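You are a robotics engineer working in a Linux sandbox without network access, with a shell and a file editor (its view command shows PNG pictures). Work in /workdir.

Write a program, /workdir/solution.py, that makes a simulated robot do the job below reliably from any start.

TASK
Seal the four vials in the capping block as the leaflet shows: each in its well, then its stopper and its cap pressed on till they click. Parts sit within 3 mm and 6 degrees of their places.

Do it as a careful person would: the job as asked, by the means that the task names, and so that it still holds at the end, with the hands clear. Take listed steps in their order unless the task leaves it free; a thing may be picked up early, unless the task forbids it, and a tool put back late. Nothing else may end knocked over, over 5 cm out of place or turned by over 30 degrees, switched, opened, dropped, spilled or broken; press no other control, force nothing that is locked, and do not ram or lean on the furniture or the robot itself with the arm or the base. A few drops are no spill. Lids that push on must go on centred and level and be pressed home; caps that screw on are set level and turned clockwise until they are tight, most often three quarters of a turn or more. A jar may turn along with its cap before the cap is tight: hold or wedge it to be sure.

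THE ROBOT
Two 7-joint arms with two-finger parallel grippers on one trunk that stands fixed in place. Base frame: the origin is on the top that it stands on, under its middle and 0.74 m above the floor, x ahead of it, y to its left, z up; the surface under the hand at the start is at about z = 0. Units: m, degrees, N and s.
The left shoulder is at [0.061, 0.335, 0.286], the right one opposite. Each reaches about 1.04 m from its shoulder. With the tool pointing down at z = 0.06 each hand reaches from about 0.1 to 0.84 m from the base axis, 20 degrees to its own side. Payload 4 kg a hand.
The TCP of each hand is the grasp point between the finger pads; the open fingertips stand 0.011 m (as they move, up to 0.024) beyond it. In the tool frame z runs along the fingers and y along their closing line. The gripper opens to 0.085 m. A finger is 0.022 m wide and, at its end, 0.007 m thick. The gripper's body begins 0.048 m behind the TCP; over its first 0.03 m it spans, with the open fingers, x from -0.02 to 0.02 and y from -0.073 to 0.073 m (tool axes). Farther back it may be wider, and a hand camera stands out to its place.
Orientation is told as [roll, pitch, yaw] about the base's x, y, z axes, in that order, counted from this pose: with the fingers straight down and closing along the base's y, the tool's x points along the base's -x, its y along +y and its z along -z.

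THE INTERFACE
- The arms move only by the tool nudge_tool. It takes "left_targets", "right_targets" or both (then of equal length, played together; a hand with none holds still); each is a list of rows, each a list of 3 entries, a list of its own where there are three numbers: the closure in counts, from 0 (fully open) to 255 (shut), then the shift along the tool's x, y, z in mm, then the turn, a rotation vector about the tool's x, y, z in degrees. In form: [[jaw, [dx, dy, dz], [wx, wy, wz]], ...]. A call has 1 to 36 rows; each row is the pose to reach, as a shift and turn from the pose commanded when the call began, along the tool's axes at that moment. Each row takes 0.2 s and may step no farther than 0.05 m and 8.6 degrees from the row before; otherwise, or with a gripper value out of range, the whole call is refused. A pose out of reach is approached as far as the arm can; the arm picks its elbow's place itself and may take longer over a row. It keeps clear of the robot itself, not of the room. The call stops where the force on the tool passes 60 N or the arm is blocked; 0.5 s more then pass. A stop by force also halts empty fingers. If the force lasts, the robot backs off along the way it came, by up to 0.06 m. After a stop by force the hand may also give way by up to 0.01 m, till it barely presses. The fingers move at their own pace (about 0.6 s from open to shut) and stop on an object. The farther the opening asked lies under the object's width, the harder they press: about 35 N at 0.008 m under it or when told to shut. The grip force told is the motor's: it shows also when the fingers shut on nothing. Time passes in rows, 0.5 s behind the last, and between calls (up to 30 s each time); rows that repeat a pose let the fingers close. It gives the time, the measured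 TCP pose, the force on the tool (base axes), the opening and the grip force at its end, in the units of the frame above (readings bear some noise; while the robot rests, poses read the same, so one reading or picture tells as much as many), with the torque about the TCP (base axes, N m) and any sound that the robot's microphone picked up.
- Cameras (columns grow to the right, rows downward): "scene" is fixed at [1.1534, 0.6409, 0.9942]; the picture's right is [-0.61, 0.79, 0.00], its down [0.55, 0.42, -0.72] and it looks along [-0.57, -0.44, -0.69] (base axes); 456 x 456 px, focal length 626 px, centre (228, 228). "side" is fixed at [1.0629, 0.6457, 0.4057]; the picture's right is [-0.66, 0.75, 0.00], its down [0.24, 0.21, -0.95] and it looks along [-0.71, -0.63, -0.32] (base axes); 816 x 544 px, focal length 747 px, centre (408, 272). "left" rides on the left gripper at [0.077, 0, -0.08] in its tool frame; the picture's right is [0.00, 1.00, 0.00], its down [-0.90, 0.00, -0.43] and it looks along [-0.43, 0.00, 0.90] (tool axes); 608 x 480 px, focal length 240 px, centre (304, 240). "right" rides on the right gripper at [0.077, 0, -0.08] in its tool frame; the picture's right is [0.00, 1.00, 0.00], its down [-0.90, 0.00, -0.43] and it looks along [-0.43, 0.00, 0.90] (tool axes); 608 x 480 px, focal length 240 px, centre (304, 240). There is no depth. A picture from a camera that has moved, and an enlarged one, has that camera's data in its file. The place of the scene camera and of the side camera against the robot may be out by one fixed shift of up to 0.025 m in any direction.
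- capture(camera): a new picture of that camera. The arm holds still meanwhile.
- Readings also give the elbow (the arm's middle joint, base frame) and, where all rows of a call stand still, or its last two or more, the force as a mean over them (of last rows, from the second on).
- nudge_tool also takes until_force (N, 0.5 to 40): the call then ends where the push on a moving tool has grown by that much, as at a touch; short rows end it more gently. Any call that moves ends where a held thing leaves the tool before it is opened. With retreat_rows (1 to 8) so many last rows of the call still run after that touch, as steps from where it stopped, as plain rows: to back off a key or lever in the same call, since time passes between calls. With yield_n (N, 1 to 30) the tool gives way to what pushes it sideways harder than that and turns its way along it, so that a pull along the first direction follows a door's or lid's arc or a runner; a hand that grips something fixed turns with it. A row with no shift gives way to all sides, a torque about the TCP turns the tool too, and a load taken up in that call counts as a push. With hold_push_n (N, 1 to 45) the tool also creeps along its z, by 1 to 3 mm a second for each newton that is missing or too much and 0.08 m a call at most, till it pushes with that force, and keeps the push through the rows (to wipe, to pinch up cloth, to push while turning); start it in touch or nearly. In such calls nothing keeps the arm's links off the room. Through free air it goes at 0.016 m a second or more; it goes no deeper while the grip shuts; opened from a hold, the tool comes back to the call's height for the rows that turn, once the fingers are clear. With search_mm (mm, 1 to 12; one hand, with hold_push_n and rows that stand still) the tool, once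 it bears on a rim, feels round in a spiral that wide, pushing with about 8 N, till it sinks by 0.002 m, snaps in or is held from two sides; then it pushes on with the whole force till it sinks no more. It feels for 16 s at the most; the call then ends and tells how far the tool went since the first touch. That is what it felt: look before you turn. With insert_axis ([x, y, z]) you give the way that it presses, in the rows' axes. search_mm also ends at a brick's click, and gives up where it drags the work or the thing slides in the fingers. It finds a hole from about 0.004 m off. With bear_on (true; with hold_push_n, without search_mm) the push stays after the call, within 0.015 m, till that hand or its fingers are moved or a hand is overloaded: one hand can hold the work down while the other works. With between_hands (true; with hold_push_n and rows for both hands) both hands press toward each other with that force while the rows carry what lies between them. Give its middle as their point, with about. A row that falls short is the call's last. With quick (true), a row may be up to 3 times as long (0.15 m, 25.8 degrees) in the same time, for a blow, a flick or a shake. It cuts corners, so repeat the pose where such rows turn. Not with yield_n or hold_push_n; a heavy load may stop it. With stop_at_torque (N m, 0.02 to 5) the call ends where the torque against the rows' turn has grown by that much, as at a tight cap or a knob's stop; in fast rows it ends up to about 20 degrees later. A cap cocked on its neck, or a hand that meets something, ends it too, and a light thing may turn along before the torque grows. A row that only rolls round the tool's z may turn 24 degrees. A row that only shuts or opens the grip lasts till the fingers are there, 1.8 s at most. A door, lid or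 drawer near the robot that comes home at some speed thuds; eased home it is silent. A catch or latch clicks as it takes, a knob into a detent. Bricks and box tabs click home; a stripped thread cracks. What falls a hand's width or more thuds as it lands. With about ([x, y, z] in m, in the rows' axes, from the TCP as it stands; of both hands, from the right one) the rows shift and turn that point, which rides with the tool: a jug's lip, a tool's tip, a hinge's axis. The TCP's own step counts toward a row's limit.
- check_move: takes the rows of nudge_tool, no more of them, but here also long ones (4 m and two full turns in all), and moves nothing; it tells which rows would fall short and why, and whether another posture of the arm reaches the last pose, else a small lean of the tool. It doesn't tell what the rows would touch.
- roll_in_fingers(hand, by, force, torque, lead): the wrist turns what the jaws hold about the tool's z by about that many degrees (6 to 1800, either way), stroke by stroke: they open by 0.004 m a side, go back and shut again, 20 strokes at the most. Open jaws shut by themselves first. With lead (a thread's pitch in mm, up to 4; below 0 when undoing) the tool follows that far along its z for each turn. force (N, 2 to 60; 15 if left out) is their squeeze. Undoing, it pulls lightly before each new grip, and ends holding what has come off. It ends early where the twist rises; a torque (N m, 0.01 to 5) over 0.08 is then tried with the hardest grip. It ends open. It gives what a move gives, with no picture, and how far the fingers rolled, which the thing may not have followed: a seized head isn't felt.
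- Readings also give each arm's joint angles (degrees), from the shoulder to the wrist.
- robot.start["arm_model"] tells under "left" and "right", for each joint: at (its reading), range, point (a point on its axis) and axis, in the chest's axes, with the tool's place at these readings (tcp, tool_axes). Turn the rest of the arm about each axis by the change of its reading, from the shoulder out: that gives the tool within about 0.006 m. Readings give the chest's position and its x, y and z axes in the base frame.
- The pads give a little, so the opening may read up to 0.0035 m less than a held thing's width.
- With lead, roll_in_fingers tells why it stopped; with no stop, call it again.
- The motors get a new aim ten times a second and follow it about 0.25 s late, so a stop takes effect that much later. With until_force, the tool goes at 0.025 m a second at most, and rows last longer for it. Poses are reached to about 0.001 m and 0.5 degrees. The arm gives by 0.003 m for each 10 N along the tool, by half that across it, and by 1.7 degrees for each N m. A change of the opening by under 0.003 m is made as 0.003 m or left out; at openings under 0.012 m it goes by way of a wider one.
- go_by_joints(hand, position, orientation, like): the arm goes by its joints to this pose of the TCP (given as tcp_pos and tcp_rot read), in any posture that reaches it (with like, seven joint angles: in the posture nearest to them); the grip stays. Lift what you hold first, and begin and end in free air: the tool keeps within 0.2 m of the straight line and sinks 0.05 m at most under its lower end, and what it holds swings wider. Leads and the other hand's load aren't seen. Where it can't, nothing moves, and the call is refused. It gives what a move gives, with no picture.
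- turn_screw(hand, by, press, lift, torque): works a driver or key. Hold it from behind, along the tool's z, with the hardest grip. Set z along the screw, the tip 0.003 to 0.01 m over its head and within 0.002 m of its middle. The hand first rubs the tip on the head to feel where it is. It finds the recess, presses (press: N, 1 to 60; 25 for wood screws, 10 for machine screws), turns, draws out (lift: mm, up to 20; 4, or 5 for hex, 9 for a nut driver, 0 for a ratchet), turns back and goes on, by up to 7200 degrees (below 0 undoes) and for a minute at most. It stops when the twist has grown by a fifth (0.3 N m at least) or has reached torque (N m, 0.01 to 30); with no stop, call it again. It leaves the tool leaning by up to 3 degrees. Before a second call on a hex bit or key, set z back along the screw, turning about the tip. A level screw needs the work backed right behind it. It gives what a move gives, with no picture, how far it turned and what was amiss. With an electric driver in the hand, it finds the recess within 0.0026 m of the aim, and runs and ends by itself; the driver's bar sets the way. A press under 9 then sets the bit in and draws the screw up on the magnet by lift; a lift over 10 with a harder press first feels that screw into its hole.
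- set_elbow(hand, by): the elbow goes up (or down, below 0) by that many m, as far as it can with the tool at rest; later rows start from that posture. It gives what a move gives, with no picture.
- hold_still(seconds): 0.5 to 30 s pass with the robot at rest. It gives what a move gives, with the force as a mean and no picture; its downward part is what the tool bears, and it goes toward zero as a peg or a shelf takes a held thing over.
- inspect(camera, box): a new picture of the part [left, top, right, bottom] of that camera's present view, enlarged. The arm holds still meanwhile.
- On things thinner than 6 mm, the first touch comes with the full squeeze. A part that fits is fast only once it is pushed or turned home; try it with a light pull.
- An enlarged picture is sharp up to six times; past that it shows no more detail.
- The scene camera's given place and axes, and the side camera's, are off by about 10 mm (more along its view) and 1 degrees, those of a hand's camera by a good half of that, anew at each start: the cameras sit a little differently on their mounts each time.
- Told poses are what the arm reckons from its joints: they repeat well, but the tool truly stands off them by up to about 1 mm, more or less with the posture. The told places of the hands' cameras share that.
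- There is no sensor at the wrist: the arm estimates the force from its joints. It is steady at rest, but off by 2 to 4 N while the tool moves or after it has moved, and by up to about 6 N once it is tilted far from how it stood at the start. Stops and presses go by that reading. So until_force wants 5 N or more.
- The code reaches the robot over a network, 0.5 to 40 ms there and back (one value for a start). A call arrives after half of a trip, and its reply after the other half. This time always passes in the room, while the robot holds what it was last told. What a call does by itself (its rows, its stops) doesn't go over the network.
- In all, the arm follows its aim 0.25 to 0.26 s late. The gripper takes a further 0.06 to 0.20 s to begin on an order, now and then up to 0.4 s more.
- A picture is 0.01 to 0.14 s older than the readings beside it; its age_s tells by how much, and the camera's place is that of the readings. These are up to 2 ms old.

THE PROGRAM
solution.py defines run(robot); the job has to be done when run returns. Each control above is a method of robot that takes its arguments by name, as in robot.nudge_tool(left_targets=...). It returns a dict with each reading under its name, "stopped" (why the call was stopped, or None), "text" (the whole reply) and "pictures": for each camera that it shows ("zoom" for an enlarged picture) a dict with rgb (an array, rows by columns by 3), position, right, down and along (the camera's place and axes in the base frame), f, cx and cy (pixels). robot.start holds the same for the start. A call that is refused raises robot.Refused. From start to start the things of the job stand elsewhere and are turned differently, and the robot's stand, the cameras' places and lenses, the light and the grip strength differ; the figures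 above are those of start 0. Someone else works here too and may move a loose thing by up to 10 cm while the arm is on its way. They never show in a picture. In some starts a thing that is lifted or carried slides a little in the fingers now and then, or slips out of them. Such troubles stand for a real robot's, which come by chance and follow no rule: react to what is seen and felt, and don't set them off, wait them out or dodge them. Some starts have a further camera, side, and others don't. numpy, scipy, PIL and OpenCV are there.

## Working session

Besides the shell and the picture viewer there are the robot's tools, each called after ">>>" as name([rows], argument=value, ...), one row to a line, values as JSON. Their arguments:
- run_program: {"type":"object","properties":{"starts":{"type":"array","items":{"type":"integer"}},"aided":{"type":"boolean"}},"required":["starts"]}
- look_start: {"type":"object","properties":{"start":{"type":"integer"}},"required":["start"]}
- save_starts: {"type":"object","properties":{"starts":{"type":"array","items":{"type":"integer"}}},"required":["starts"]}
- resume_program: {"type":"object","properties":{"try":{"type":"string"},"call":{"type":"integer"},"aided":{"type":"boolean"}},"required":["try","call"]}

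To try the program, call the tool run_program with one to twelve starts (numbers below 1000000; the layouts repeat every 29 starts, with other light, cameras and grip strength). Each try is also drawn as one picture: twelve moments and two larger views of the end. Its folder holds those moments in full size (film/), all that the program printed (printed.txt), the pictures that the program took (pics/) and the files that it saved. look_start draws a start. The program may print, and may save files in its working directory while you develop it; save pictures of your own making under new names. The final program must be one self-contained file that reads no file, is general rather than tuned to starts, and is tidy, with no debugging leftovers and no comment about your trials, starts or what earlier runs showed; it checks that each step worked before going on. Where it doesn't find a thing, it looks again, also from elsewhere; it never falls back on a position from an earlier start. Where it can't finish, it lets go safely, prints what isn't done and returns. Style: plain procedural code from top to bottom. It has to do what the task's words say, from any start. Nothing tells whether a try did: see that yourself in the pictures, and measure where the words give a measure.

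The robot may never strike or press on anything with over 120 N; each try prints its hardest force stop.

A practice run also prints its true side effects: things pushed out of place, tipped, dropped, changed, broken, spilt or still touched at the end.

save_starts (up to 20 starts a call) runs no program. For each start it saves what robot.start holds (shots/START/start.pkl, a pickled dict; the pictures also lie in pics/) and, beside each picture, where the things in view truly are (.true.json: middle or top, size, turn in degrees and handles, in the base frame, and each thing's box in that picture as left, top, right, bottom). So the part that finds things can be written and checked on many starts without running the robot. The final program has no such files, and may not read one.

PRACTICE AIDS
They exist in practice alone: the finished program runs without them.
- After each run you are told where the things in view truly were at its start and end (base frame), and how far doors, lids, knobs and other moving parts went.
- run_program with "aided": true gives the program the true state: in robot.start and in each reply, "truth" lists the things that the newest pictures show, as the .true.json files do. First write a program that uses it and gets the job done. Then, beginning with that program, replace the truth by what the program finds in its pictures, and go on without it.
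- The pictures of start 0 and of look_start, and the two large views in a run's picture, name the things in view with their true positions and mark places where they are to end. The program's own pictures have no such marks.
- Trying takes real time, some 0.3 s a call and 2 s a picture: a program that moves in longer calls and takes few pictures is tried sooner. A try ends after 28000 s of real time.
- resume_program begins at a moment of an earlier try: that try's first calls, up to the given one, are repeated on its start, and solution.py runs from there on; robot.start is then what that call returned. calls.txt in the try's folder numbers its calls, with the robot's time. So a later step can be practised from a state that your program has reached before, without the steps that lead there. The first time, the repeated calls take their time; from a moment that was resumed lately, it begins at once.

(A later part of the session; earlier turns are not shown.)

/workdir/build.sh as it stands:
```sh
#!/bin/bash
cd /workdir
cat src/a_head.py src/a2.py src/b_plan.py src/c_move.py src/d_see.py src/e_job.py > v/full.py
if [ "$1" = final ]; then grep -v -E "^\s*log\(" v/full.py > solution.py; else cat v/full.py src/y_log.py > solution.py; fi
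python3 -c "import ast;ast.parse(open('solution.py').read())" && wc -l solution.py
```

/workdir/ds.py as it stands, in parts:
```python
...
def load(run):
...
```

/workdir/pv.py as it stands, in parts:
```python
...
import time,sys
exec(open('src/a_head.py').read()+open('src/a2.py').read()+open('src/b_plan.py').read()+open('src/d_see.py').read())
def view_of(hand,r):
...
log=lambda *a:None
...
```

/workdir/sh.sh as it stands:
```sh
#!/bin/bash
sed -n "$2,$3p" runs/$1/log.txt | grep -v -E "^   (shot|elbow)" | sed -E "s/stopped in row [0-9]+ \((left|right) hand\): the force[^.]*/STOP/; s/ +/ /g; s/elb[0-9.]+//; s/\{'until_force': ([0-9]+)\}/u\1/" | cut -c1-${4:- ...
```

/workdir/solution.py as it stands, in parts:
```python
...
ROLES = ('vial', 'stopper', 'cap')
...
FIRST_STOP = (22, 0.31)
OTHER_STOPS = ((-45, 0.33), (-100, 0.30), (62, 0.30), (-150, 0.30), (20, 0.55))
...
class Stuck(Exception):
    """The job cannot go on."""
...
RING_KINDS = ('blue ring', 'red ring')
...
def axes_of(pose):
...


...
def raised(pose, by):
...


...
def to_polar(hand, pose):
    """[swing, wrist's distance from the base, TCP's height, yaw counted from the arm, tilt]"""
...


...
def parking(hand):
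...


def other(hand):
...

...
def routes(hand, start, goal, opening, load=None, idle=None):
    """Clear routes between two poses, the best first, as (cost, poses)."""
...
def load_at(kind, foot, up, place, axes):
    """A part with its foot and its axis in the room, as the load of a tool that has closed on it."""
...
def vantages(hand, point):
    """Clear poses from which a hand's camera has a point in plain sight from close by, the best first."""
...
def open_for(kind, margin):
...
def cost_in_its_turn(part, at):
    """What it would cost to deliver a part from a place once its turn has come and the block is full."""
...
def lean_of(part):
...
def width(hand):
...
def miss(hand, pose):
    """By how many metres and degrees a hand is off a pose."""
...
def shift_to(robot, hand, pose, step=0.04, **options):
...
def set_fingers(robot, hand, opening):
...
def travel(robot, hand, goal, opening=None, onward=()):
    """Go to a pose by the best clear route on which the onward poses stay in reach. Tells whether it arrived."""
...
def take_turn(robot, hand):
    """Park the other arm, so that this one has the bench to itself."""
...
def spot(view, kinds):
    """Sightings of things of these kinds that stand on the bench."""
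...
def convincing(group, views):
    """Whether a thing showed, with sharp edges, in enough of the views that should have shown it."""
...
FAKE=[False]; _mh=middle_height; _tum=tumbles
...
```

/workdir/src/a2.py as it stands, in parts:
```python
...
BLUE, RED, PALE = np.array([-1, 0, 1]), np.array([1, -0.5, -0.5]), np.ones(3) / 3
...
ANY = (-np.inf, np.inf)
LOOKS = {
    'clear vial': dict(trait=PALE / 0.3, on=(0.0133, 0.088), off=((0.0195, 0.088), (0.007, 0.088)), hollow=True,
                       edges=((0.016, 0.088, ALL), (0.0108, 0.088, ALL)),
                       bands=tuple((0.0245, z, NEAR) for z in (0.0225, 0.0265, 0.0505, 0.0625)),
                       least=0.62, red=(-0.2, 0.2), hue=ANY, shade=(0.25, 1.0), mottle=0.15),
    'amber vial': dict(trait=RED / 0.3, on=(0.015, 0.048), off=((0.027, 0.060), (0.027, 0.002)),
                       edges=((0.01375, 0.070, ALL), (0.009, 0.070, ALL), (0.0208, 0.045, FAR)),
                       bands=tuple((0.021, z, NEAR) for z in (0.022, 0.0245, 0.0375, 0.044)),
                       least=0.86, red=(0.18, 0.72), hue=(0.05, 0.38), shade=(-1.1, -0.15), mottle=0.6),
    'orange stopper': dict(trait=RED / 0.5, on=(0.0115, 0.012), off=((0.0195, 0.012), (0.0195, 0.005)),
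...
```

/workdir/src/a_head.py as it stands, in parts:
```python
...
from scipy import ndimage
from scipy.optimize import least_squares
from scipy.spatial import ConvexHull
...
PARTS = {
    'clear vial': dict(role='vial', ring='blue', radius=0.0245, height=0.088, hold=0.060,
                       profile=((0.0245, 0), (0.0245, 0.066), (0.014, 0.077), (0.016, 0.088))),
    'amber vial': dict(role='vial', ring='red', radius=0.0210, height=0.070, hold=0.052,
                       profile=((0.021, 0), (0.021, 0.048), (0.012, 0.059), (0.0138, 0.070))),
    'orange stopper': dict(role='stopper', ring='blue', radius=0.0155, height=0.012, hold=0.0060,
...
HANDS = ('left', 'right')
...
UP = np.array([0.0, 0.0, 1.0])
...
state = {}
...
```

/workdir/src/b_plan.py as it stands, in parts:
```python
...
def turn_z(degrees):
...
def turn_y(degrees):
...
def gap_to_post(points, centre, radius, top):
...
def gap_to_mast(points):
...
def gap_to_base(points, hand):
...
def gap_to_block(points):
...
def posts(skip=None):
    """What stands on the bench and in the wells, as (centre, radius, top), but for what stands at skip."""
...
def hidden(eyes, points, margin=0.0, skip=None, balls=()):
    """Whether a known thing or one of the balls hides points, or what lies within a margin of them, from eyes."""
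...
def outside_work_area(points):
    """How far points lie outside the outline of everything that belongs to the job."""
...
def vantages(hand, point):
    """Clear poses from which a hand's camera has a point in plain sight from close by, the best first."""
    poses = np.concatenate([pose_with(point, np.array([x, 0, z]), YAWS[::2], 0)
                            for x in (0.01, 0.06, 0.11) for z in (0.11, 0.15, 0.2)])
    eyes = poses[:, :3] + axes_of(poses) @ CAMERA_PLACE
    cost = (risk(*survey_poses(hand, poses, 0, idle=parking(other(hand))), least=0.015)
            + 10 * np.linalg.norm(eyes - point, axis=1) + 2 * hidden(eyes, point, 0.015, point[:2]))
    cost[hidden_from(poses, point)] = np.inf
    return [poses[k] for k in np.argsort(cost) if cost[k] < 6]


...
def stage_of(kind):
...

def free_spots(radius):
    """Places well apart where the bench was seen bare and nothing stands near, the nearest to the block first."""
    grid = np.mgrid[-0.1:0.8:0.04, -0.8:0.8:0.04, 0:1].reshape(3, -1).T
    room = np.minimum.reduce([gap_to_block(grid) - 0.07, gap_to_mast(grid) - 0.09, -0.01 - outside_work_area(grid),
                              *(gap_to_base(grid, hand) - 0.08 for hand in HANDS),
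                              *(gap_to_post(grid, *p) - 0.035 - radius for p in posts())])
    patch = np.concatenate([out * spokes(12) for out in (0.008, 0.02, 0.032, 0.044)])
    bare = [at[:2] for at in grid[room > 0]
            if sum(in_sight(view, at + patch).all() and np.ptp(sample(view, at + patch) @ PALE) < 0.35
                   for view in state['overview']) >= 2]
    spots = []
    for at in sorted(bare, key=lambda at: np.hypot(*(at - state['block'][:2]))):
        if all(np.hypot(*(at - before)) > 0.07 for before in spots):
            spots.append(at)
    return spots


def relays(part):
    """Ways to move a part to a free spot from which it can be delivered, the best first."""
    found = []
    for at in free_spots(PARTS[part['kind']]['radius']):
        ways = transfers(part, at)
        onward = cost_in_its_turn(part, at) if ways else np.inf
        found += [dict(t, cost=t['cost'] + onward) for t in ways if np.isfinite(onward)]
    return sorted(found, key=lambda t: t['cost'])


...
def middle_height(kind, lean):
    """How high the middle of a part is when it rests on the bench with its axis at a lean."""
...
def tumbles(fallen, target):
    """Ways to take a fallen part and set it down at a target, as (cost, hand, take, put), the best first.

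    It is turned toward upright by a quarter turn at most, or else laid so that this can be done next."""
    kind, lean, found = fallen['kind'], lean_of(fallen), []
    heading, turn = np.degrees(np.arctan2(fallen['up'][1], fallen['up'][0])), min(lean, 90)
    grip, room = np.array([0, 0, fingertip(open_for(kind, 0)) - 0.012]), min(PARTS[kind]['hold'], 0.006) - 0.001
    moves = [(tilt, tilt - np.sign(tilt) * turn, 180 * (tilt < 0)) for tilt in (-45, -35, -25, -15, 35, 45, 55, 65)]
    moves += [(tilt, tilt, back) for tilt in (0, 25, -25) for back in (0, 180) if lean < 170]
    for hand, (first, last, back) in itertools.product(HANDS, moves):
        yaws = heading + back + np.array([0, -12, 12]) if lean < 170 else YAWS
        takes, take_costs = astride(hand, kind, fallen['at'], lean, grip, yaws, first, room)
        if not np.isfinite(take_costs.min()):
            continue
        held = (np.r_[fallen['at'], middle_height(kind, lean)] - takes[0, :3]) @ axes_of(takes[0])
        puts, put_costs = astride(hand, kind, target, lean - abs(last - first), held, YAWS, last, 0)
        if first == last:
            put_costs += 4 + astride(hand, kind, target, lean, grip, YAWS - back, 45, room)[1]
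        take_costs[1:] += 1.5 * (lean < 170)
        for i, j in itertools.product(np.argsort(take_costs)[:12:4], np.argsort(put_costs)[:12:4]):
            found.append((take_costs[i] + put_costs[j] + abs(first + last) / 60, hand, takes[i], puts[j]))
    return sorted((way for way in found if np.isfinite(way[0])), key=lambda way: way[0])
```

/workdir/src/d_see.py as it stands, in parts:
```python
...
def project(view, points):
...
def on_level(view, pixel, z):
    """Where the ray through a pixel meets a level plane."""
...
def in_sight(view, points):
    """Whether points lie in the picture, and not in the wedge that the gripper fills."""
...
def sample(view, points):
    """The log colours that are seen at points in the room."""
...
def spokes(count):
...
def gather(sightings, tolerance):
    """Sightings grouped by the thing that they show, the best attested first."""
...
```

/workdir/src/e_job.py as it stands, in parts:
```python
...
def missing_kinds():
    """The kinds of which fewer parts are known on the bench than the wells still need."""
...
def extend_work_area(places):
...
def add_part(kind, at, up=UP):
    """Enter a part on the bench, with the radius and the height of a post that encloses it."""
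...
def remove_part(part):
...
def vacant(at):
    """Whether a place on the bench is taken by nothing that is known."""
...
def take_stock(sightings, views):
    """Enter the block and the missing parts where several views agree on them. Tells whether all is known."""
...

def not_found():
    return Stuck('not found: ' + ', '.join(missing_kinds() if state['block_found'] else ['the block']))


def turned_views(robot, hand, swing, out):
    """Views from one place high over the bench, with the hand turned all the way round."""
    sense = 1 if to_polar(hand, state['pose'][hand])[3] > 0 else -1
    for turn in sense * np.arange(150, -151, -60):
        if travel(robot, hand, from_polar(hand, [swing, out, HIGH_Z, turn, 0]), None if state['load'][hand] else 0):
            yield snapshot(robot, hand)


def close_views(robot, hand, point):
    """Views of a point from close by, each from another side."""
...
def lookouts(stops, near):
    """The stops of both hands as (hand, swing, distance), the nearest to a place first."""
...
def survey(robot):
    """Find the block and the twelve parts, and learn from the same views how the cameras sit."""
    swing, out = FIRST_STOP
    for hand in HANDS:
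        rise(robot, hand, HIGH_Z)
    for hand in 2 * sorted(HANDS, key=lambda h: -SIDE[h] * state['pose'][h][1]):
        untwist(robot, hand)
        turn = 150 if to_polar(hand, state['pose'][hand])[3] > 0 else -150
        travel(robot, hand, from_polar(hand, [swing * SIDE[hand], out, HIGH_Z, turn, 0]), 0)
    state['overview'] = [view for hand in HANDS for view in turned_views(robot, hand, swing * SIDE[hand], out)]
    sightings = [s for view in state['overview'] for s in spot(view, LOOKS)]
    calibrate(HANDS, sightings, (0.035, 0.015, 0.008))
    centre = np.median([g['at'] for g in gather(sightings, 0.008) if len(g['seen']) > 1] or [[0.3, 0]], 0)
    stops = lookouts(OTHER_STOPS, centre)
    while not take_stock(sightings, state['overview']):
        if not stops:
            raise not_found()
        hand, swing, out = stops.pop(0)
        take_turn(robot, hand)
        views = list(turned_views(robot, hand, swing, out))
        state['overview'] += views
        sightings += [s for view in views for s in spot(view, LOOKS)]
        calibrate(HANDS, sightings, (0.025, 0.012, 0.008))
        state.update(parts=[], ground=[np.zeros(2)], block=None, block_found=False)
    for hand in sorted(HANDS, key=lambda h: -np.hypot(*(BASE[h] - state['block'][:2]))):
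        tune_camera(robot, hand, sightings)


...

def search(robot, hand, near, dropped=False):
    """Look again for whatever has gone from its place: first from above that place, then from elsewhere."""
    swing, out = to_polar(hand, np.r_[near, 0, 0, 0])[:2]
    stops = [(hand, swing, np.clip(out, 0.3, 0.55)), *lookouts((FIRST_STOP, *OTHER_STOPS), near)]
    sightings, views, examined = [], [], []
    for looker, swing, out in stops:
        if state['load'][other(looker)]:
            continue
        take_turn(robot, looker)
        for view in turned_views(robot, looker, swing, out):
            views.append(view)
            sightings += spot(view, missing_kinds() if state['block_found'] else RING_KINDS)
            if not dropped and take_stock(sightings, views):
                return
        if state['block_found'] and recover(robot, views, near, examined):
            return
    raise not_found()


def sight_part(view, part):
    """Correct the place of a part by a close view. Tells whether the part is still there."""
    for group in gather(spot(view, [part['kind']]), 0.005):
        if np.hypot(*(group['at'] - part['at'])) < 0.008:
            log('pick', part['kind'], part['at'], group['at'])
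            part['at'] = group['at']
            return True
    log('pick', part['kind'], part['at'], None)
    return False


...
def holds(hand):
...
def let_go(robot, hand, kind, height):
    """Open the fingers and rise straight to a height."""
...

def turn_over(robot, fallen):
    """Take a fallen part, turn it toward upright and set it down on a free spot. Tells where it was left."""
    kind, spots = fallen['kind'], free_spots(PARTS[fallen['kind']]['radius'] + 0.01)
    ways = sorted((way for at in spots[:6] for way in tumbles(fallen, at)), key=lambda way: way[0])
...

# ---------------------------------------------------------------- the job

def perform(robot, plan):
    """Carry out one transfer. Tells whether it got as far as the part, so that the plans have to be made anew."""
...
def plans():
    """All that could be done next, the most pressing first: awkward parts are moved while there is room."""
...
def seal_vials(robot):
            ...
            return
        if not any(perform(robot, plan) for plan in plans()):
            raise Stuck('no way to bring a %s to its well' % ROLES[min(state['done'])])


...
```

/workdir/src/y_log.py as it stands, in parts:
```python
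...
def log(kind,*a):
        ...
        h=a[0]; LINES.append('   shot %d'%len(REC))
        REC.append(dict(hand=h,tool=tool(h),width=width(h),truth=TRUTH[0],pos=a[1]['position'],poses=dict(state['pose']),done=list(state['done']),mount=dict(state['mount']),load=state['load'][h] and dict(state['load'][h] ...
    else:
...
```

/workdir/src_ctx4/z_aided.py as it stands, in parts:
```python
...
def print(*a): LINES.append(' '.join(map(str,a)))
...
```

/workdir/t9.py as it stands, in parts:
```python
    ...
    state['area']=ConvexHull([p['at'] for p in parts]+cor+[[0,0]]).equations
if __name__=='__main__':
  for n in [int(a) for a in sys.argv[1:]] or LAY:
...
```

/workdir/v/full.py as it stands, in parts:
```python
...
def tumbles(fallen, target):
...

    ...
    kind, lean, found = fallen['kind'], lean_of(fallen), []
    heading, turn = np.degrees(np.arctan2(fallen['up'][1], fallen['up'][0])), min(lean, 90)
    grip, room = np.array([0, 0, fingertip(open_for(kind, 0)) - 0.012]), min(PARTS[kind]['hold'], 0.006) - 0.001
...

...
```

View /workdir/v/c.png

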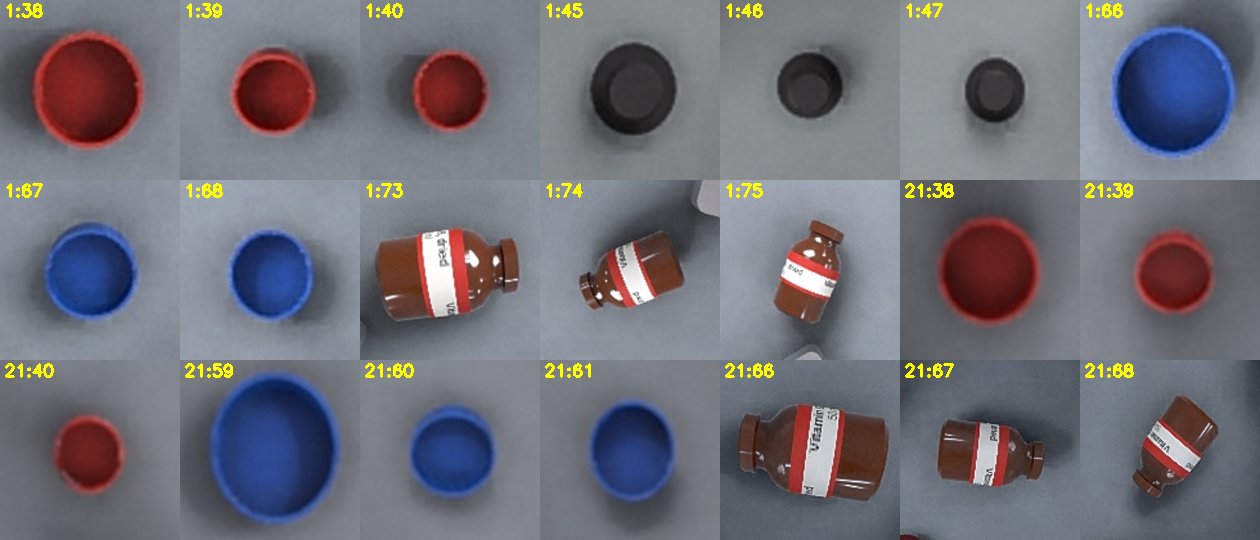

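```bash
cd /workdir && python3 - <<'EOF'
def sub(path, old, new, count=1):
    s=open(path).read(); assert s.count(old)>=1,(path,old); open(path,'w').write(s.replace(old,new,count))
B='src/b_plan.py'
s=open(B).read(); i=s.index('def free_spots('); j=s.index('def relays(')
s=s[:i]+'''def was_bare(at, radius):
    """Whether nothing but a part of the job stood about a place when the bench was first looked over."""
    patch = np.r_[at, 0] + np.concatenate([share * radius * spokes(12) for share in (0.2, 0.6, 1)])
    return (any(np.hypot(*(at - place)) < 0.03 for place in state['ground'])
            or sum(in_sight(view, patch).all() and np.ptp(sample(view, patch) @ PALE) < 0.35
                   for view in state['overview']) >= 2)


def free_spots(radius):
    """A few bare places in the work area, well apart and with room for a thing, the roomiest first."""
    grid = np.mgrid[-0.1:0.8:0.02, -0.8:0.8:0.02, 0:1].reshape(3, -1).T
    grid = grid[outside_work_area(grid) < -0.01]
    room = np.minimum.reduce([gap_to_block(grid) - 0.03, gap_to_mast(grid) - 0.06,
                              *(gap_to_base(grid, hand) - 0.06 for hand in HANDS),
                              *(gap_to_post(grid, *p) - 0.02 for p in posts())]) - radius
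    spots = []
    for at in grid[np.argsort(-room)[:np.sum(room > 0)], :2]:
        if all(np.hypot(*(at - before)) > 0.07 for before in spots) and was_bare(at, radius + 0.015):
            spots.append(at)
    return spots[:8]


'''+s[j:]
open(B,'w').write(s)
sub(B,"for z in (0.11, 0.15, 0.2)])","for z in (0.11, 0.15, 0.2, 0.3)])")
sub(B,"if cost[k] < 6]","if cost[k] < 7]")
L='src/a2.py'
sub(L,"(0.0225, 0.0265, 0.0505, 0.0625)),\n","(0.0225, 0.0265, 0.0505, 0.0625)),\n                       paint=BLUE / 0.4, painted=(0, 1, 0, 1, 0),\n")
sub(L,"(0.022, 0.0245, 0.0375, 0.044)),\n","(0.022, 0.0245, 0.0375, 0.044)), painted=(1, 1, 0, 1, 1),\n")
EOF
cat > src/d2.py <<'EOF'


# ---------------------------------------------------------------- seeing what has fallen

def paint_of(view, kind):
    """Where a view stands out from the ground in the colour of a kind of part, from 0 to 1."""
    look = LOOKS[kind]
    trait = view['colours'] @ look.get('paint', look['trait'])
    ground = cv2.resize(ndimage.median_filter(trait[::12, ::12], 15), trait.shape[::-1])
    r, g, b = np.moveaxis(np.exp(view['colours']), -1, 0)
    hue, (low, high) = (g - b) / np.maximum(r - b, 1), look['hue'] if stage_of(kind) else ANY
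    return np.clip(2 * (trait - ground) - 1.2, 0, 1) * (hue > low - 0.05) * (hue < high + 0.05)


def blotches(view, kind):
    """Sightings of patches in a part's colour and about its size that no known thing accounts for."""
    radius, sightings = PARTS[kind]['radius'], []
    patches = cv2.morphologyEx(np.uint8(paint_of(view, kind) > 0.5), cv2.MORPH_CLOSE, np.ones((9, 9)))
    _, _, stats, middles = cv2.connectedComponentsWithStats(patches)
    for area, pixel in zip(stats[1:, cv2.CC_STAT_AREA], middles[1:]):
        point = np.r_[on_level(view, pixel, 0.7 * radius), 0.7 * radius]
        size = area * (np.linalg.norm(point - view['place']) / view['f']) ** 2 / radius ** 2
        if 0.7 < size < 14 and in_sight(view, point) and not hidden(view['place'], point):
            sightings.append(dict(view=view, kind=kind, z=point[2], pixel=pixel, blur=0.005))
    return sightings


def frame_about(up):
    across = np.cross(up, [0.3, 0.5, 0.1])
    across /= np.linalg.norm(across)
    return np.array([across, np.cross(up, across), up])


def likeness(view, paint, kind, middle, up):
    """How well the paint in a view matches a part with its middle at a point and its axis along up, from 0 to 1."""
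    part, look = PARTS[kind], LOOKS[kind]
    bands = [z for _, z, _ in look.get('bands', ())]
    radii, heights = np.array(part['profile']).T
    cuts = np.unique([*heights, *bands])
    circles = np.interp(cuts, heights, radii)[:, None, None] * spokes(16) + (cuts[:, None, None] - part['height'] / 2) * UP
    pixels = project(view, middle + circles @ frame_about(up))
    left, top = np.maximum(pixels.min((0, 1)).astype(int) - 8, 0)
    right, bottom = np.maximum(pixels.max((0, 1)).astype(int) + 9, 0)
    seen = paint[top:bottom, left:right]
    if not seen.size:
        return 0
    drawn, centres = np.zeros(seen.shape, np.uint8), (cuts[1:] + cuts[:-1]) / 2
    for k in np.argsort(-np.abs((view['place'] - middle) @ up + part['height'] / 2 - centres)):
        corners = cv2.convexHull(np.int32(16 * (pixels[k:k + 2].reshape(-1, 2) - [left, top])))
        cv2.fillConvexPoly(drawn, corners, 255 * look.get('painted', (1,))[np.searchsorted(bands, centres[k])], cv2.LINE_AA, 4)
    shared = np.minimum(drawn / 255, seen).sum()
    return shared / max(drawn.sum() / 255 + seen.sum() - shared, 1)


def fit_pose(views, kind, near):
    """The place and axis with which a part, standing or lying, fits some views best, and how well it fits."""
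    paints = [paint_of(view, kind) for view in views]

    def axis(lean, heading):
        return turn_z(heading) @ turn_y(lean) @ UP

    def misfit(x, lean):
        middle = np.r_[near + x[:2] / 1000, middle_height(kind, lean)]
        return -np.mean([likeness(*pair, kind, middle, axis(lean, 3 * x[2])) for pair in zip(views, paints)])

    fits = []
    for lean, heading in [(0, 0), *((90, heading) for heading in range(0, 120, 10))]:
        start = min((np.array([x, y, heading]) for x in range(-24, 25, 8) for y in range(-24, 25, 8)),
                    key=lambda x: misfit(x, lean))
        best = minimize(misfit, start, (lean,), 'Nelder-Mead',
                        options=dict(initial_simplex=start + 4 * np.eye(4, 3), xatol=0.3, fatol=0.003))
        fits.append((near + best.x[:2] / 1000, axis(lean, 3 * best.x[2]), -best.fun))
    log('fits', [round(f[2], 2) for f in fits])
    return max(fits, key=lambda fit: fit[2])


def hollowness(view, kind, at):
    """By how much the top of a stopper or cap is darker toward its rim, as it is when the part lies upside down."""
    top, radius = np.r_[at, PARTS[kind]['height'] - 0.004], PARTS[kind]['radius']
    middle, rim = (sample(view, top + share * radius * spokes(24)) @ PALE for share in (0.3, 0.75))
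    return np.median(middle) - np.median(rim)
EOF
sed -i 's/from scipy.optimize import least_squares/from scipy.optimize import least_squares, minimize/' src/a_head.py
sed -i 's#src/d_see.py src/e_job.py#src/d_see.py src/d2.py src/e_job.py#' build.sh
sed -i "s#+open('src/d_see.py').read())#+open('src/d_see.py').read()+open('src/d2.py').read())#" pv.py
cat > p12.py <<'EOF'
from pv import *
import pv
from multiprocessing import Pool
def groups(run):
    R=load(run); out=[]
    for k,r in enumerate(R):
        if r.get('tag')=='high' and R[k-1].get('tag')!='high': out.append(dict(high=[],close=[],k=k,run=run,over=R[:12]))
        if r.get('tag'): out[-1][r['tag']].append(r)
    return [g for g in out if g['close']]
def one(g):
    r=g['close'][0]; kind=r['kind']; h=g['high'][0]; F=[]; pv.log=lambda *a:F.append(a[1]); t0=time.time()
    state.update(mount=r['mount'],block=r['block'],done=r['done'],parts=[dict(kind=k,at=a,size=(PARTS[k]['radius'],PARTS[k]['height'])) for k,a in h['parts']],overview=[view_of(x['hand'],x) for x in g['over']],ground=[a for _,a in h['parts']])
    V=[view_of(x['hand'],x) for x in g['high']]
    G=[x for x in gather([s for v in V for s in blotches(v,kind)],0.025) if len(x['seen'])>1]
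    G.sort(key=lambda x:np.hypot(*(x['at']-r['at'])))
    desc=' '.join('%d/%.0f%s'%(len(x['seen']),1000*np.hypot(*(x['at']-r['at'])),'b' if was_bare(x['at'],0.015) else '') for x in G if np.hypot(*(x['at']-r['at']))<0.45)
    C=[view_of(x['hand'],x) for x in g['close']]
    near=G[0]['at'] if G and np.hypot(*(G[0]['at']-r['at']))<0.03 else r['at']+0.01
    at,up,fit=fit_pose(C,kind,near); f=F[-1]
    wrong=max([f[0]] if abs(up[2])<0.5 else f[1:])
    return '%s %s %s up%s | err %s ang %.0f fit %.2f other lean %.2f flip %.2f hol %s | %s | %.0fs'%(g['run'][9:],g['k'],kind[:9],r['up'].round(1),((at-r['at'])*1000).round(0),np.degrees(np.arccos(np.clip(up@r['up'],-1,1))),fit,wrong,f[1:][(int(np.argmax(f[1:]))+6)%12],np.array([hollowness(v,kind,at) for v in C]).round(2) if stage_of(kind) and abs(up[2])>.5 else '',desc,time.time()-t0)
if __name__=='__main__':
    GG=[g for run in sys.argv[1:] for g in groups(run)]
    for s in Pool(2).map(one,GG,1): print(s.replace('  ',' '))
EOF
time python3 p12.py 024_start0 025_start1 025_start21
```

```text
0 20 clear via up[0. 1. 0.] | err [0. 0.] ang 1 fit 0.87 other lean 0.08 flip 0.18 hol | 6/14b 6/110b 2/174b 2/207b 2/237b 4/243b | 2s
0 29 clear via up[0. 0. 1.] | err [-0. -0.] ang 0 fit 0.21 other lean 0.05 flip 0.05 hol | 4/257b 2/267b 4/310b | 2s
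0 38 blue cap up[-0.9 0.4 0. ] | err [-0. 0.] ang 4 fit 0.80 other lean 0.52 flip 0.80 hol | 6/1b 2/337b 3/373b 2/419 | 1s
0 47 blue cap up[-0.9 -0.5 0. ] | err [-0. -0.] ang 177 fit 0.86 other lean 0.54 flip 0.86 hol | 6/0b 6/112b 2/223 2/260b | 1s
0 56 blue cap up[0. 0. 1.] | err [-0. -0.] ang 0 fit 0.96 other lean 0.66 flip 0.66 hol [-0.  0.02 -0. ] | 6/1b 3/402b 2/413b | 1s
0 65 blue cap up[0. 0. 1.] | err [-1. -1.] ang 0 fit 0.95 other lean 0.66 flip 0.66 hol [-0.01 -0.  -0.01] | 6/1b 6/111b 2/261b | 1s
0 74 orange st up[0. 0. 1.] | err [-1. 0.] ang 0 fit 0.97 other lean 0.64 flip 0.60 hol [-0.09 -0.05] | 6/1b 3/302 | 1s
0 82 orange st up[0. 0. 1.] | err [ 0. -0.] ang 0 fit 0.96 other lean 0.63 flip 0.61 hol [-0.03 -0.02 -0.05] | 6/1b 3/231 | 1s
0 91 orange st up[0. 0. 1.] | err [-0. -1.] ang 0 fit 0.96 other lean 0.63 flip 0.62 hol [-0.01 -0.03 -0.04] | 6/1b 2/302 | 1s
0 100 orange st up[0. 0. 1.] | err [-1. 0.] ang 0 fit 0.96 other lean 0.62 flip 0.61 hol [-0.04 -0.01 -0.04] | 6/1b 3/246 | 1s
1 20 red cap up[-0.8 -0.6 0. ] | err [-0. 0.] ang 180 fit 0.93 other lean 0.57 flip 0.93 hol | 4/0b 2/231b 2/250 2/252b 3/258b 2/308b 3/341b | 1s
1 27 red cap up[ 1. -0.3 0. ] | err [-0. -0.] ang 3 fit 0.88 other lean 0.58 flip 0.88 hol | 4/1b | 1s
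1 34 red cap up[-0. -0. -1.] | err [-1. -1.] ang 180 fit 0.95 other lean 0.71 flip 0.71 hol [0.3 0.26 0.26] | 4/1b 3/145b 2/157b 4/165b 3/213b 4/245b 2/339 2/373 | 1s
1 41 black sto up[-0. -0. -1.] | err [ 1. -2.] ang 180 fit 0.81 other lean 0.57 flip 0.56 hol [0.19 0.2 0.19] | 4/2b 4/157b 3/211b 3/220b 3/223b 3/248b 2/267 2/273b 2/322 2/335b 2/394b 2/410b | 1s
1 48 blue cap up[-1.  0.1 0. ] | err [-1. -0.] ang 178 fit 0.75 other lean 0.42 flip 0.75 hol | 4/1b 3/348b | 1s
1 55 blue cap up[-0.1 1.  0. ] | err [-1. -2.] ang 0 fit 0.89 other lean 0.59 flip 0.89 hol | 4/1b 3/291b | 1s
1 62 blue cap up[-0. -0. -1.] | err [-1. -0.] ang 180 fit 0.95 other lean 0.65 flip 0.65 hol [0.35 0.27 0.3 ] | 4/1b 3/336b | 1s
1 69 amber via up[0.8 0.6 0. ] | err [-0. -1.] ang 0 fit 0.82 other lean 0.48 flip 0.66 hol | 4/4b 4/190b 2/322b | 1s
21 20 red cap up[ 0.9 -0.5 0. ] | err [0. 0.] ang 178 fit 0.93 other lean 0.57 flip 0.93 hol | 4/2b 3/259 2/263 2/338b 2/428b 2/444b | 1s
21 27 red cap up[ 0.5 -0.9 0. ] | err [0. 0.] ang 1 fit 0.88 other lean 0.63 flip 0.88 hol | 4/1b 2/210 3/222 2/344 2/444b | 1s
21 34 red cap up[-0. -0. -1.] | err [0. 1.] ang 180 fit 0.95 other lean 0.69 flip 0.69 hol [0.27 0.11 0.08] | 4/1b 2/263 | 1s
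21 41 blue cap up[ 0.9 -0.5 0. ] | err [-0. -0.] ang 179 fit 0.90 other lean 0.54 flip 0.90 hol | 4/2b 3/264b 2/275 2/358b | 1s
21 48 blue cap up[0.5 0.9 0. ] | err [-1. 1.] ang 1 fit 0.83 other lean 0.54 flip 0.83 hol | 4/1b | 1s
21 55 blue cap up[-0. -0. -1.] | err [-0. 0.] ang 180 fit 0.95 other lean 0.66 flip 0.66 hol [0.37 0.24 0.25] | 4/2b 4/87b | 1s
21 62 amber via up[ 0.8 -0.6 -0. ] | err [-0. 0.] ang 1 fit 0.82 other lean 0.47 flip 0.66 hol | 4/4b 4/119b 4/152b 3/344b 3/428b | 2s
21 69 clear via up[-0.1 1.  0. ] | err [ 0. -1.] ang 0 fit 0.88 other lean 0.09 flip 0.54 hol | 4/11b 2/385b 2/417b | 1s
real	0m19.742s
user	0m33.105s
sys	0m1.023s
```

```bash
cd /workdir && python3 - <<'EOF'
def sub(path, old, new, count=1):
    s=open(path).read(); assert s.count(old)>=1,(path,old); open(path,'w').write(s.replace(old,new,count))
E='src/e_job.py'
s=open(E).read()
i=s.index('def search('); j=s.index('def sight_part(')
s=s[:i]+'''def examine(robot, kind, near):
    """Look at a place from several sides, and enter a part of a kind if one rests there. Tells whether one does."""
    point, unknown = np.r_[near, 0.01], dict(at=near, size=(0.05, PARTS[kind]['height']))
    state['parts'].append(unknown)
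    hand = min(HANDS, key=lambda h: (len(vantages(h, point)) < 20, h != state['active']))
    take_turn(robot, hand)
    views = list(itertools.islice(close_views(robot, hand, point), 3))
    remove_part(unknown)
    if len(views) < 2:
        return False
    at, up, fit = fit_pose(views, kind, near)
    if fit < 0.68:
        standing = [g['at'] for g in gather([s for view in views for s in spot(view, [kind])], 0.005)
                    if len(g['seen']) > 1 and np.hypot(*(g['at'] - near)) < 0.03]
        if not standing:
            return False
        at, up = standing[0], UP
    if stage_of(kind) and up[2] > 0.5 and max(hollowness(view, kind, at) for view in views) > 0.1:
        up = -UP
    log('note', 'examined', kind, near, at, up, fit, vacant(at))
    if not vacant(at):
        return False
    extend_work_area([add_part(kind, at, up)['at']])
    return True


def search(robot, hand, near, dropped=False):
    """Look again for the block or a part that has gone from a place: first from above it, then from elsewhere.

    A part that was dropped, or is not seen standing, is examined closely, as it may have fallen over."""
    swing, out = to_polar(hand, np.r_[near, 0, 0, 0])[:2]
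    stops = [(hand, swing, np.clip(out, 0.3, 0.55)), *lookouts((FIRST_STOP, *OTHER_STOPS), near)]
    kinds = missing_kinds() if state['block_found'] else RING_KINDS
    sightings, views, examined = [], [], []
    for looker, swing, out in [stop for stop in stops if not state['load'][other(stop[0])]][:7]:
        take_turn(robot, looker)
        for view in turned_views(robot, looker, swing, out):
            views.append(view)
            sightings += spot(view, kinds)
            if not dropped and take_stock(sightings, views):
                return
        if not state['block_found']:
            continue
        groups = gather(sightings, 0.008) + gather([s for view in views for s in blotches(view, kinds[0])], 0.025)
        groups = [g for g in groups if len(g['seen']) > 1 and vacant(g['at']) and np.hypot(*(g['at'] - near)) < 0.45
                  and all(np.hypot(*(g['at'] - before)) > 0.02 for before in examined)]
        for group in sorted(groups, key=lambda g: np.hypot(*(g['at'] - near)) + 0.5 / len(g['seen']))[:4]:
            examined.append(group['at'])
            if examine(robot, kinds[0], group['at']):
                return
    raise Stuck('not found again: the %s' % (kinds[0] if state['block_found'] else 'block'))


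'''+s[j:]
i=s.index('def not_found('); j=s.index('def turned_views(')
s=s[:i]+s[j:]
s=s.replace("            raise not_found()\n","            raise Stuck('not found: ' + ', '.join(missing_kinds() if state['block_found'] else ['the block']))\n")
i=s.index('def turn_over('); j=s.index('# ---------------------------------------------------------------- the job')
s=s[:i]+'''def turn_over(robot, hand, load, take, put):
    """From above a fallen part, take it and set it down in another pose; if that cannot be reached, where it was."""
    kind = load['kind']
    shift_to(robot, hand, take, 0.008, until_force=12)
    if miss(hand, take)[0] < 0.004:
        set_fingers(robot, hand, open_for(kind, -0.009))
    if 0.55 < width(hand) / load['span'] < 1.1:
        state['load'][hand] = dict(load, span=width(hand))
        shift_to(robot, hand, raised(take, 0.07), 0.012)
    for down in (put, take):
        if holds(hand) and travel(robot, hand, raised(down, 0.07), None, (down,)):
            shift_to(robot, hand, raised(down, 0.02), 0.02)
            shift_to(robot, hand, raised(down, -0.004), 0.004, until_force=7)
            break
    else:
        if holds(hand):
            raise Stuck('no way to set the %s down' % kind)
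    let_go(robot, hand, kind, state['pose'][hand][2] + 0.07)


def stand_up(robot, fallen):
    """Bring a fallen part a step nearer to standing upright, and see how it rests then."""
    kind, part = fallen['kind'], PARTS[fallen['kind']]
    spots = [fallen['at'], *free_spots(part['radius'] + 0.01)]
    ways = sorted((way for at in spots for way in tumbles(fallen, at)), key=lambda way: way[0])
    log('tumbles', kind, fallen['at'], fallen['up'], len(spots), [way[0] for way in ways[:3]])
    foot = np.r_[fallen['at'], middle_height(kind, lean_of(fallen))] - fallen['up'] * part['height'] / 2
    for _, hand, take, put in ways[:40]:
        load = load_at(kind, foot, fallen['up'], take[:3], axes_of(take))
        if not routes(hand, raised(take, 0.07), raised(put, 0.07), load['span'], load, parking(other(hand))):
            continue
        take_turn(robot, hand)
        if travel(robot, hand, raised(take, 0.07), open_for(kind, 0.01), (take,)):
            log('tumble', hand, take, put)
            remove_part(fallen)
            turn_over(robot, hand, load, take, put)
            search(robot, hand, state['pose'][hand][:2], dropped=True)
            # On its rim a cap looks alike either way round, but the hand knows how it was left.
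            found = state['parts'][-1]
            if stage_of(kind) and abs(found['up'][2]) < 0.5 and found['up'] @ axes_of(put) @ load['up'] < 0:
                found['up'] = -found['up']
            return
    raise Stuck('no way to stand the fallen %s up' % kind)


'''+s[j:]
open(E,'w').write(s)
sub(E,'''        if not any(perform(robot, plan) for plan in plans()):''','''        fallen = [part for part in state['parts'] if lean_of(part) > 10]
        if fallen:
            stand_up(robot, fallen[0])
        elif not any(perform(robot, plan) for plan in plans()):''')
sub('src/y_log.py',"parts=[(p['kind'],p['at']) for p in state['parts']]","parts=[(p.get('kind'),p['at']) for p in state['parts']]")
EOF
cat > src/z_drill.py <<'EOF'


# practice drill: lay parts over on purpose before their turn, then let the program cope
MOST=[90]; FAKE=[False]; _mh=middle_height; _tum=tumbles; _plans=plans; DRILL={}
def tumbles(fallen,target):
    global middle_height
    if FAKE[0]: middle_height=lambda k,l: _mh(k,l)+(0.012 if l>170 else 0)
    try: return _tum(fallen,target)
    finally: middle_height=_mh
def seal_vials(robot):
    survey(robot)
    todo=[['amber vial','clear vial'],['orange stopper','black stopper'],['blue cap','red cap']]
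    k=int(state['block'][1]*1000)%2; todo=[t[(k+i)%2] for i,t in enumerate(todo)]
    for _ in range(40):
        if min(state['done']) == len(ROLES):
            return
        fallen = [part for part in state['parts'] if lean_of(part) > 10]
        kind=todo[min(state['done'])]
        if kind and not fallen:
            todo[min(state['done'])]=None
            part=max((p for p in state['parts'] if p['kind']==kind),key=lambda p:gap_to_block(np.r_[p['at'],0])-0.02*cost_in_its_turn(p,p['at']))
            try:
                part['up']=-UP; FAKE[0]='vial' in kind; MOST[0]=112 if 'stopper' in kind else 90
                stand_up(robot,part); FAKE[0]=False; MOST[0]=90
                part=state['parts'][-1]
                for _ in range(2):
                    if 'cap' in kind and abs(part['up'][2])<0.5: stand_up(robot,part); part=state['parts'][-1]
                print('drill',kind,part['up'].round(1))
            except Stuck as e: print('drill',e); part['up']=UP
            FAKE[0]=False; MOST[0]=90
        elif fallen:
            stand_up(robot, fallen[0])
        elif not any(perform(robot, plan) for plan in plans()):
            raise Stuck('no way to bring a %s to its well' % ROLES[min(state['done'])])
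EOF
./build.sh; sed -i 's/min(lean, 90)/min(lean, MOST[0])/' solution.py; cat src/z_drill.py >> solution.py
```

```text
1593 solution.py
```

>>> run_program(starts=[58,46], aided=true)

```text
start 58: the program ran to its end; ended at 657 s after 524 calls; force stops 0; side effects: none; picture: runs/026_start58/film.png
truly, at the start (base frame, m): vial capping block middle [0.375, 0.1, 0.013], turned -180.0 degrees; large clear vial middle [0.501, -0.037, 0.044], turned 48.0 degrees; small amber vial middle [0.576, 0.26, 0.035], turned 58.0 degrees; small amber vial middle [0.699, 0.227, 0.035], turned 179.0 degrees; large clear vial middle [0.713, -0.037, 0.044], turned -5.0 degrees; orange vial stopper middle [0.517, 0.18, 0.006], turned 51.0 degrees; blue vial cap middle [0.27, -0.052, 0.007], turned -53.0 degrees; black vial stopper middle [0.134, -0.035, 0.006], turned 95.0 degrees; red vial cap middle [0.27, 0.204, 0.007], turned 113.0 degrees; black vial stopper middle [0.073, 0.067, 0.006], turned -173.0 degrees; red vial cap middle [0.184, 0.105, 0.007], turned 78.0 degrees; orange vial stopper middle [0.012, -0.083, 0.006], turned 58.0 degrees; blue vial cap middle [0.405, 0.196, 0.007], turned -58.0 degrees; vial sealing leaflet middle [0.39, -0.241, 0.133], turned -174.0 degrees; cracked brown pump rotor middle [0.815, -0.07, 0.018], turned -180.0 degrees
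truly, at the end (base frame, m): vial capping block middle [0.375, 0.1, 0.013], turned -180.0 degrees; large clear vial middle [0.501, -0.037, 0.044], turned 48.0 degrees; small amber vial middle [0.576, 0.26, 0.035], turned 58.0 degrees; small amber vial middle [0.62, 0.039, 0.035], turned 42.0 degrees; large clear vial middle [0.713, -0.037, 0.044], turned -5.0 degrees; orange vial stopper middle [0.517, 0.18, 0.006], turned 51.0 degrees; blue vial cap middle [0.27, -0.052, 0.007], turned -53.0 degrees; black vial stopper middle [0.134, -0.035, 0.006], turned 95.0 degrees; red vial cap middle [0.27, 0.204, 0.007], turned 113.0 degrees; black vial stopper middle [0.073, 0.067, 0.006], turned -173.0 degrees; red vial cap middle [0.184, 0.105, 0.007], turned 78.0 degrees; orange vial stopper middle [0.012, -0.083, 0.006], turned 58.0 degrees; blue vial cap middle [0.405, 0.196, 0.007], turned -58.0 degrees
drill amber vial [ 0.7 -0.7  0. ]
Stopped: not found again: the amber vial
Not done in well 1: vial, stopper, cap
Not done in well 2: vial, stopper, cap
Not done in well 3: vial, stopper, cap
Not done in well 4: vial, stopper, cap

start 46: the program ran to its end; ended at 613 s after 487 calls; force stops 0; side effects: none; picture: runs/026_start46/film.png
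truly, at the start (base frame, m): vial capping block middle [0.397, 0.083, 0.013], turned -175.0 degrees; large clear vial middle [0.438, 0.254, 0.044], turned 95.0 degrees; small amber vial middle [0.571, -0.014, 0.035], turned 137.0 degrees; small amber vial middle [0.604, 0.172, 0.035], turned -173.0 degrees; large clear vial middle [0.773, 0.018, 0.044], turned -14.0 degrees; orange vial stopper middle [0.379, -0.047, 0.006], turned 118.0 degrees; blue vial cap middle [0.434, 0.183, 0.007], turned -95.0 degrees; black vial stopper middle [0.648, 0.099, 0.006], turned 142.0 degrees; red vial cap middle [0.322, 0.303, 0.007], turned 55.0 degrees; black vial stopper middle [0.155, 0.15, 0.006], turned -28.0 degrees; red vial cap middle [0.25, -0.018, 0.007], turned -90.0 degrees; orange vial stopper middle [0.453, -0.089, 0.006], turned -160.0 degrees; blue vial cap middle [0.095, 0.023, 0.007], turned -40.0 degrees; vial sealing leaflet middle [0.478, -0.24, 0.133], turned -179.0 degrees
truly, at the end (base frame, m): vial capping block middle [0.397, 0.083, 0.013], turned -175.0 degrees; large clear vial middle [0.438, 0.254, 0.044], turned 95.0 degrees; small amber vial middle [0.571, -0.014, 0.035], turned 137.0 degrees; small amber vial middle [0.682, 0.205, 0.035], turned -156.0 degrees; large clear vial middle [0.773, 0.018, 0.044], turned -14.0 degrees; orange vial stopper middle [0.379, -0.047, 0.006], turned 118.0 degrees; blue vial cap middle [0.434, 0.183, 0.007], turned -95.0 degrees; black vial stopper middle [0.648, 0.099, 0.006], turned 142.0 degrees; red vial cap middle [0.322, 0.303, 0.007], turned 55.0 degrees; black vial stopper middle [0.155, 0.15, 0.006], turned -28.0 degrees; red vial cap middle [0.25, -0.018, 0.007], turned -90.0 degrees;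 orange vial stopper middle [0.453, -0.089, 0.006], turned -160.0 degrees; blue vial cap middle [0.095, 0.023, 0.007], turned -40.0 degrees
drill amber vial [ 0.4 -0.9  0. ]
Stopped: not found again: the amber vial
Not done in well 1: vial, stopper, cap
Not done in well 2: vial, stopper, cap
Not done in well 3: vial, stopper, cap
Not done in well 4: vial, stopper, cap
```

```bash
cd /workdir && for r in 026_start58 026_start46; do grep -E "FITS|NOTE|TUMBLE " -B1 runs/$r/log.txt | grep -E "shot|FITS|NOTE|TUMBLE " | sed -E 's/ +/ /g' | cut -c1-130 | head -16; done
```

```text
 TUMBLE left [ 0.7 0.22 0.05 -90. 45. ] [ 0.21 -0.01 0.03 135. -45. ]
 shot 28
 FITS [0.48 0.80 0.80 0.33 0.66 0.66 0.66 0.66 0.35 0.35 0.80 0.80 0.80]
 NOTE examined amber vial [0.194 0.015] [0.196 0.011] [ 0.701 -0.713 0. ] 0.80 True
 TUMBLE left [ 0.2 0.01 0.03 134.51 -45. ] [ 0.61 0.04 0.04 150. 45. ]
 shot 37
 FITS [0.47 0.82 0.33 0.48 0.66 0.66 0.66 0.66 0.46 0.46 0.82 0.82 0.82]
 NOTE examined amber vial [0.161 0.047] [0.164 0.042] [ 0.717 -0.697 0. ] 0.82 True
 TUMBLE left [ 0.17 0.04 0.03 135.81 -35. ] [ 0.61 0.04 0.04 150. 55. ]
 shot 46
 FITS [0.66 0.32 0.32 0.32 0.31 0.31 0.31 0.32 0.33 0.33 0.33 0.33 0.31]
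 shot 49
 FITS [0.65 0.31 0.31 0.32 0.31 0.31 0.31 0.31 0.32 0.32 0.31 0.33 0.33]
 shot 52
 FITS [0.17 0.15 0.15 0.15 0.15 0.12 0.16 0.16 0.16 0.16 0.16 0.12 0.15]
 shot 61
 TUMBLE left [ 0.6 0.17 0.05 165. 45. ] [ 0.18 0.05 0.03 112.5 -45. ]
 shot 34
 FITS [0.47 0.30 0.29 0.66 0.66 0.66 0.66 0.33 0.33 0.80 0.79 0.79 0.79]
 NOTE examined amber vial [0.17 0.072] [0.171 0.069] [ 0.385 -0.923 0. ] 0.80 True
 TUMBLE left [ 0.17 0.06 0.03 112.65 -45. ] [ 0.59 0.16 0.04 165. 45. ]
 shot 43
 FITS [0.50 0.31 0.28 0.26 0.10 0.34 0.10 0.10 0.10 0.10 0.10 0.31 0.28]
 shot 46
 FITS [0.55 0.32 0.34 0.00 0.00 0.00 0.28 0.34 0.36 0.37 0.00 0.00 0.00]
 shot 49
 FITS [0.12 0.09 0.09 0.12 0.12 0.12 0.11 0.08 0.12 0.12 0.12 0.12 0.12]
 shot 58
 FITS [0.66 0.34 0.34 0.33 0.32 0.32 0.32 0.31 0.31 0.33 0.33 0.32 0.32]
 shot 61
 FITS [0.66 0.35 0.35 0.34 0.33 0.31 0.32 0.31 0.32 0.33 0.33 0.32 0.32]
 shot 64
```

```bash
cd /workdir && n=$(grep -n "TUMBLE left" runs/026_start58/log.txt | sed -n 2p | cut -d: -f1); ./sh.sh 026_start58 $n $((n+8)) 200; python3 - <<'EOF'
def sub(path, old, new, count=1):
    s=open(path).read(); assert s.count(old)>=1,(path,old); open(path,'w').write(s.replace(old,new,count))
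E='src/e_job.py'
sub(E,'''def examine(robot, kind, near):
    """Look at a place from several sides, and enter a part of a kind if one rests there. Tells whether one does."""''','''def examine(robot, kind, near, seen_standing):
    """Look at a place from several sides, and enter a part of a kind if one rests there. Tells whether one does."""''')
sub(E,'''    if len(views) < 2:
        return False
    at, up, fit = fit_pose(views, kind, near)
    if fit < 0.68:
        standing = [g['at'] for g in gather([s for view in views for s in spot(view, [kind])], 0.005)
                    if len(g['seen']) > 1 and np.hypot(*(g['at'] - near)) < 0.03]
        if not standing:
            return False
        at, up = standing[0], UP
    if stage_of(kind) and up[2] > 0.5 and max(hollowness(view, kind, at) for view in views) > 0.1:
        up = -UP
    log('note', 'examined', kind, near, at, up, fit, vacant(at))
    if not vacant(at):
        return False
''','''    at, up, fit = fit_pose(views, kind, near) if views else (near, UP, 0)
    log('note', 'examined', kind, near, at, up, fit, seen_standing, len(views))
    if fit < 0.68:
        at, up = near, UP
    if not (vacant(at) and (seen_standing or fit >= 0.68)):
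        return False
    if stage_of(kind) and up[2] > 0.5 and any(hollowness(view, kind, at) > 0.1 for view in views):
        up = -UP
''')
sub(E,'''        groups = gather(sightings, 0.008) + gather([s for view in views for s in blotches(view, kinds[0])], 0.025)
        groups = [g for g in groups if len(g['seen']) > 1 and vacant(g['at']) and np.hypot(*(g['at'] - near)) < 0.45
                  and all(np.hypot(*(g['at'] - before)) > 0.02 for before in examined)]
        for group in sorted(groups, key=lambda g: np.hypot(*(g['at'] - near)) + 0.5 / len(g['seen']))[:4]:
            examined.append(group['at'])
            if examine(robot, kinds[0], group['at']):
                return
''','''        patches = gather([s for view in views for s in blotches(view, kinds[0])], 0.025)
        patches.sort(key=lambda g: np.hypot(*(g['at'] - near)) + 0.5 / len(g['seen']))
        leads = [(g['at'], True) for g in gather(sightings, 0.008) if convincing(g, views)]
        leads += [(g['at'], False) for g in patches if len(g['seen']) > 1 and np.hypot(*(g['at'] - near)) < 0.45
                  and all(np.hypot(*(g['at'] - before)) > 0.02 for before in examined)]
        for at, seen_standing in [lead for lead in leads if vacant(lead[0])][:4]:
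            examined.append(at)
            if examine(robot, kinds[0], at, seen_standing):
                return
''')
sub('src/b_plan.py',"            found.append((take_costs[i] + put_costs[j] + abs(first + last) / 60, hand, takes[i], puts[j]))","            effort = abs(first + last) / 60 + 2 * np.hypot(*(target - fallen['at']))\n            found.append((take_costs[i] + put_costs[j] + effort, hand, takes[i], puts[j]))")
EOF
./build.sh; sed -i 's/min(lean, 90)/min(lean, MOST[0])/' solution.py; cat src/z_drill.py >> solution.py
```

```text
 TUMBLE left [ 0.2 0.01 0.03 134.51 -45. ] [ 0.61 0.04 0.04 150. 45. ]
 158.2 l n9 u12 -> [ 0.202 0.006 0.029 134.508 -45. ] err [-0.4 0.1 -0.3] F[-0.3, -0.2, 1.1] w0.0623 g0  
 159.4 l n1 -> [ 0.202 0.006 0.029 134.508 -45. ] err [-0.3 0.1 -0.3] F[-0.3, -0.3, 0.8] w0.0420 g40  
 161.3 l n6 -> [ 0.202 0.006 0.099 134.508 -45. ] err [0.4 0.4 0.2] F[-1.2, 0.1, 0.6] w0.0244 g0  stopped in row 6 (left hand): the held thing left the tool; the commanded pose is now the measured one
 162.5 l n1 -> [ 0.202 0.007 0.099 134.329 -45. ] err [ 0. 0. -0.1] F[-1.4, 0.2, 0.7] w0.0525 g0  
 163.8 l n4 -> [ 0.202 0.007 0.169 134.329 -45. ] err [-0.2 -0.1 0.3] F[-0.1, -0.6, -0.8] w0.0525 g0  
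 168.0 l n18 -> [ 0.202 0.007 0.35 263.697 0. ] err [0.7 0.5 0. ] F[0.2, -1.1, 0.5] w0.0000 g33  
 170.2 l n8 -> [ 0.202 0.007 0.35 203.697 0. ] err [0.2 0.5 0.4] F[0.0, 0.8, 0.8] w0.0000 g32  
1590 solution.py
```

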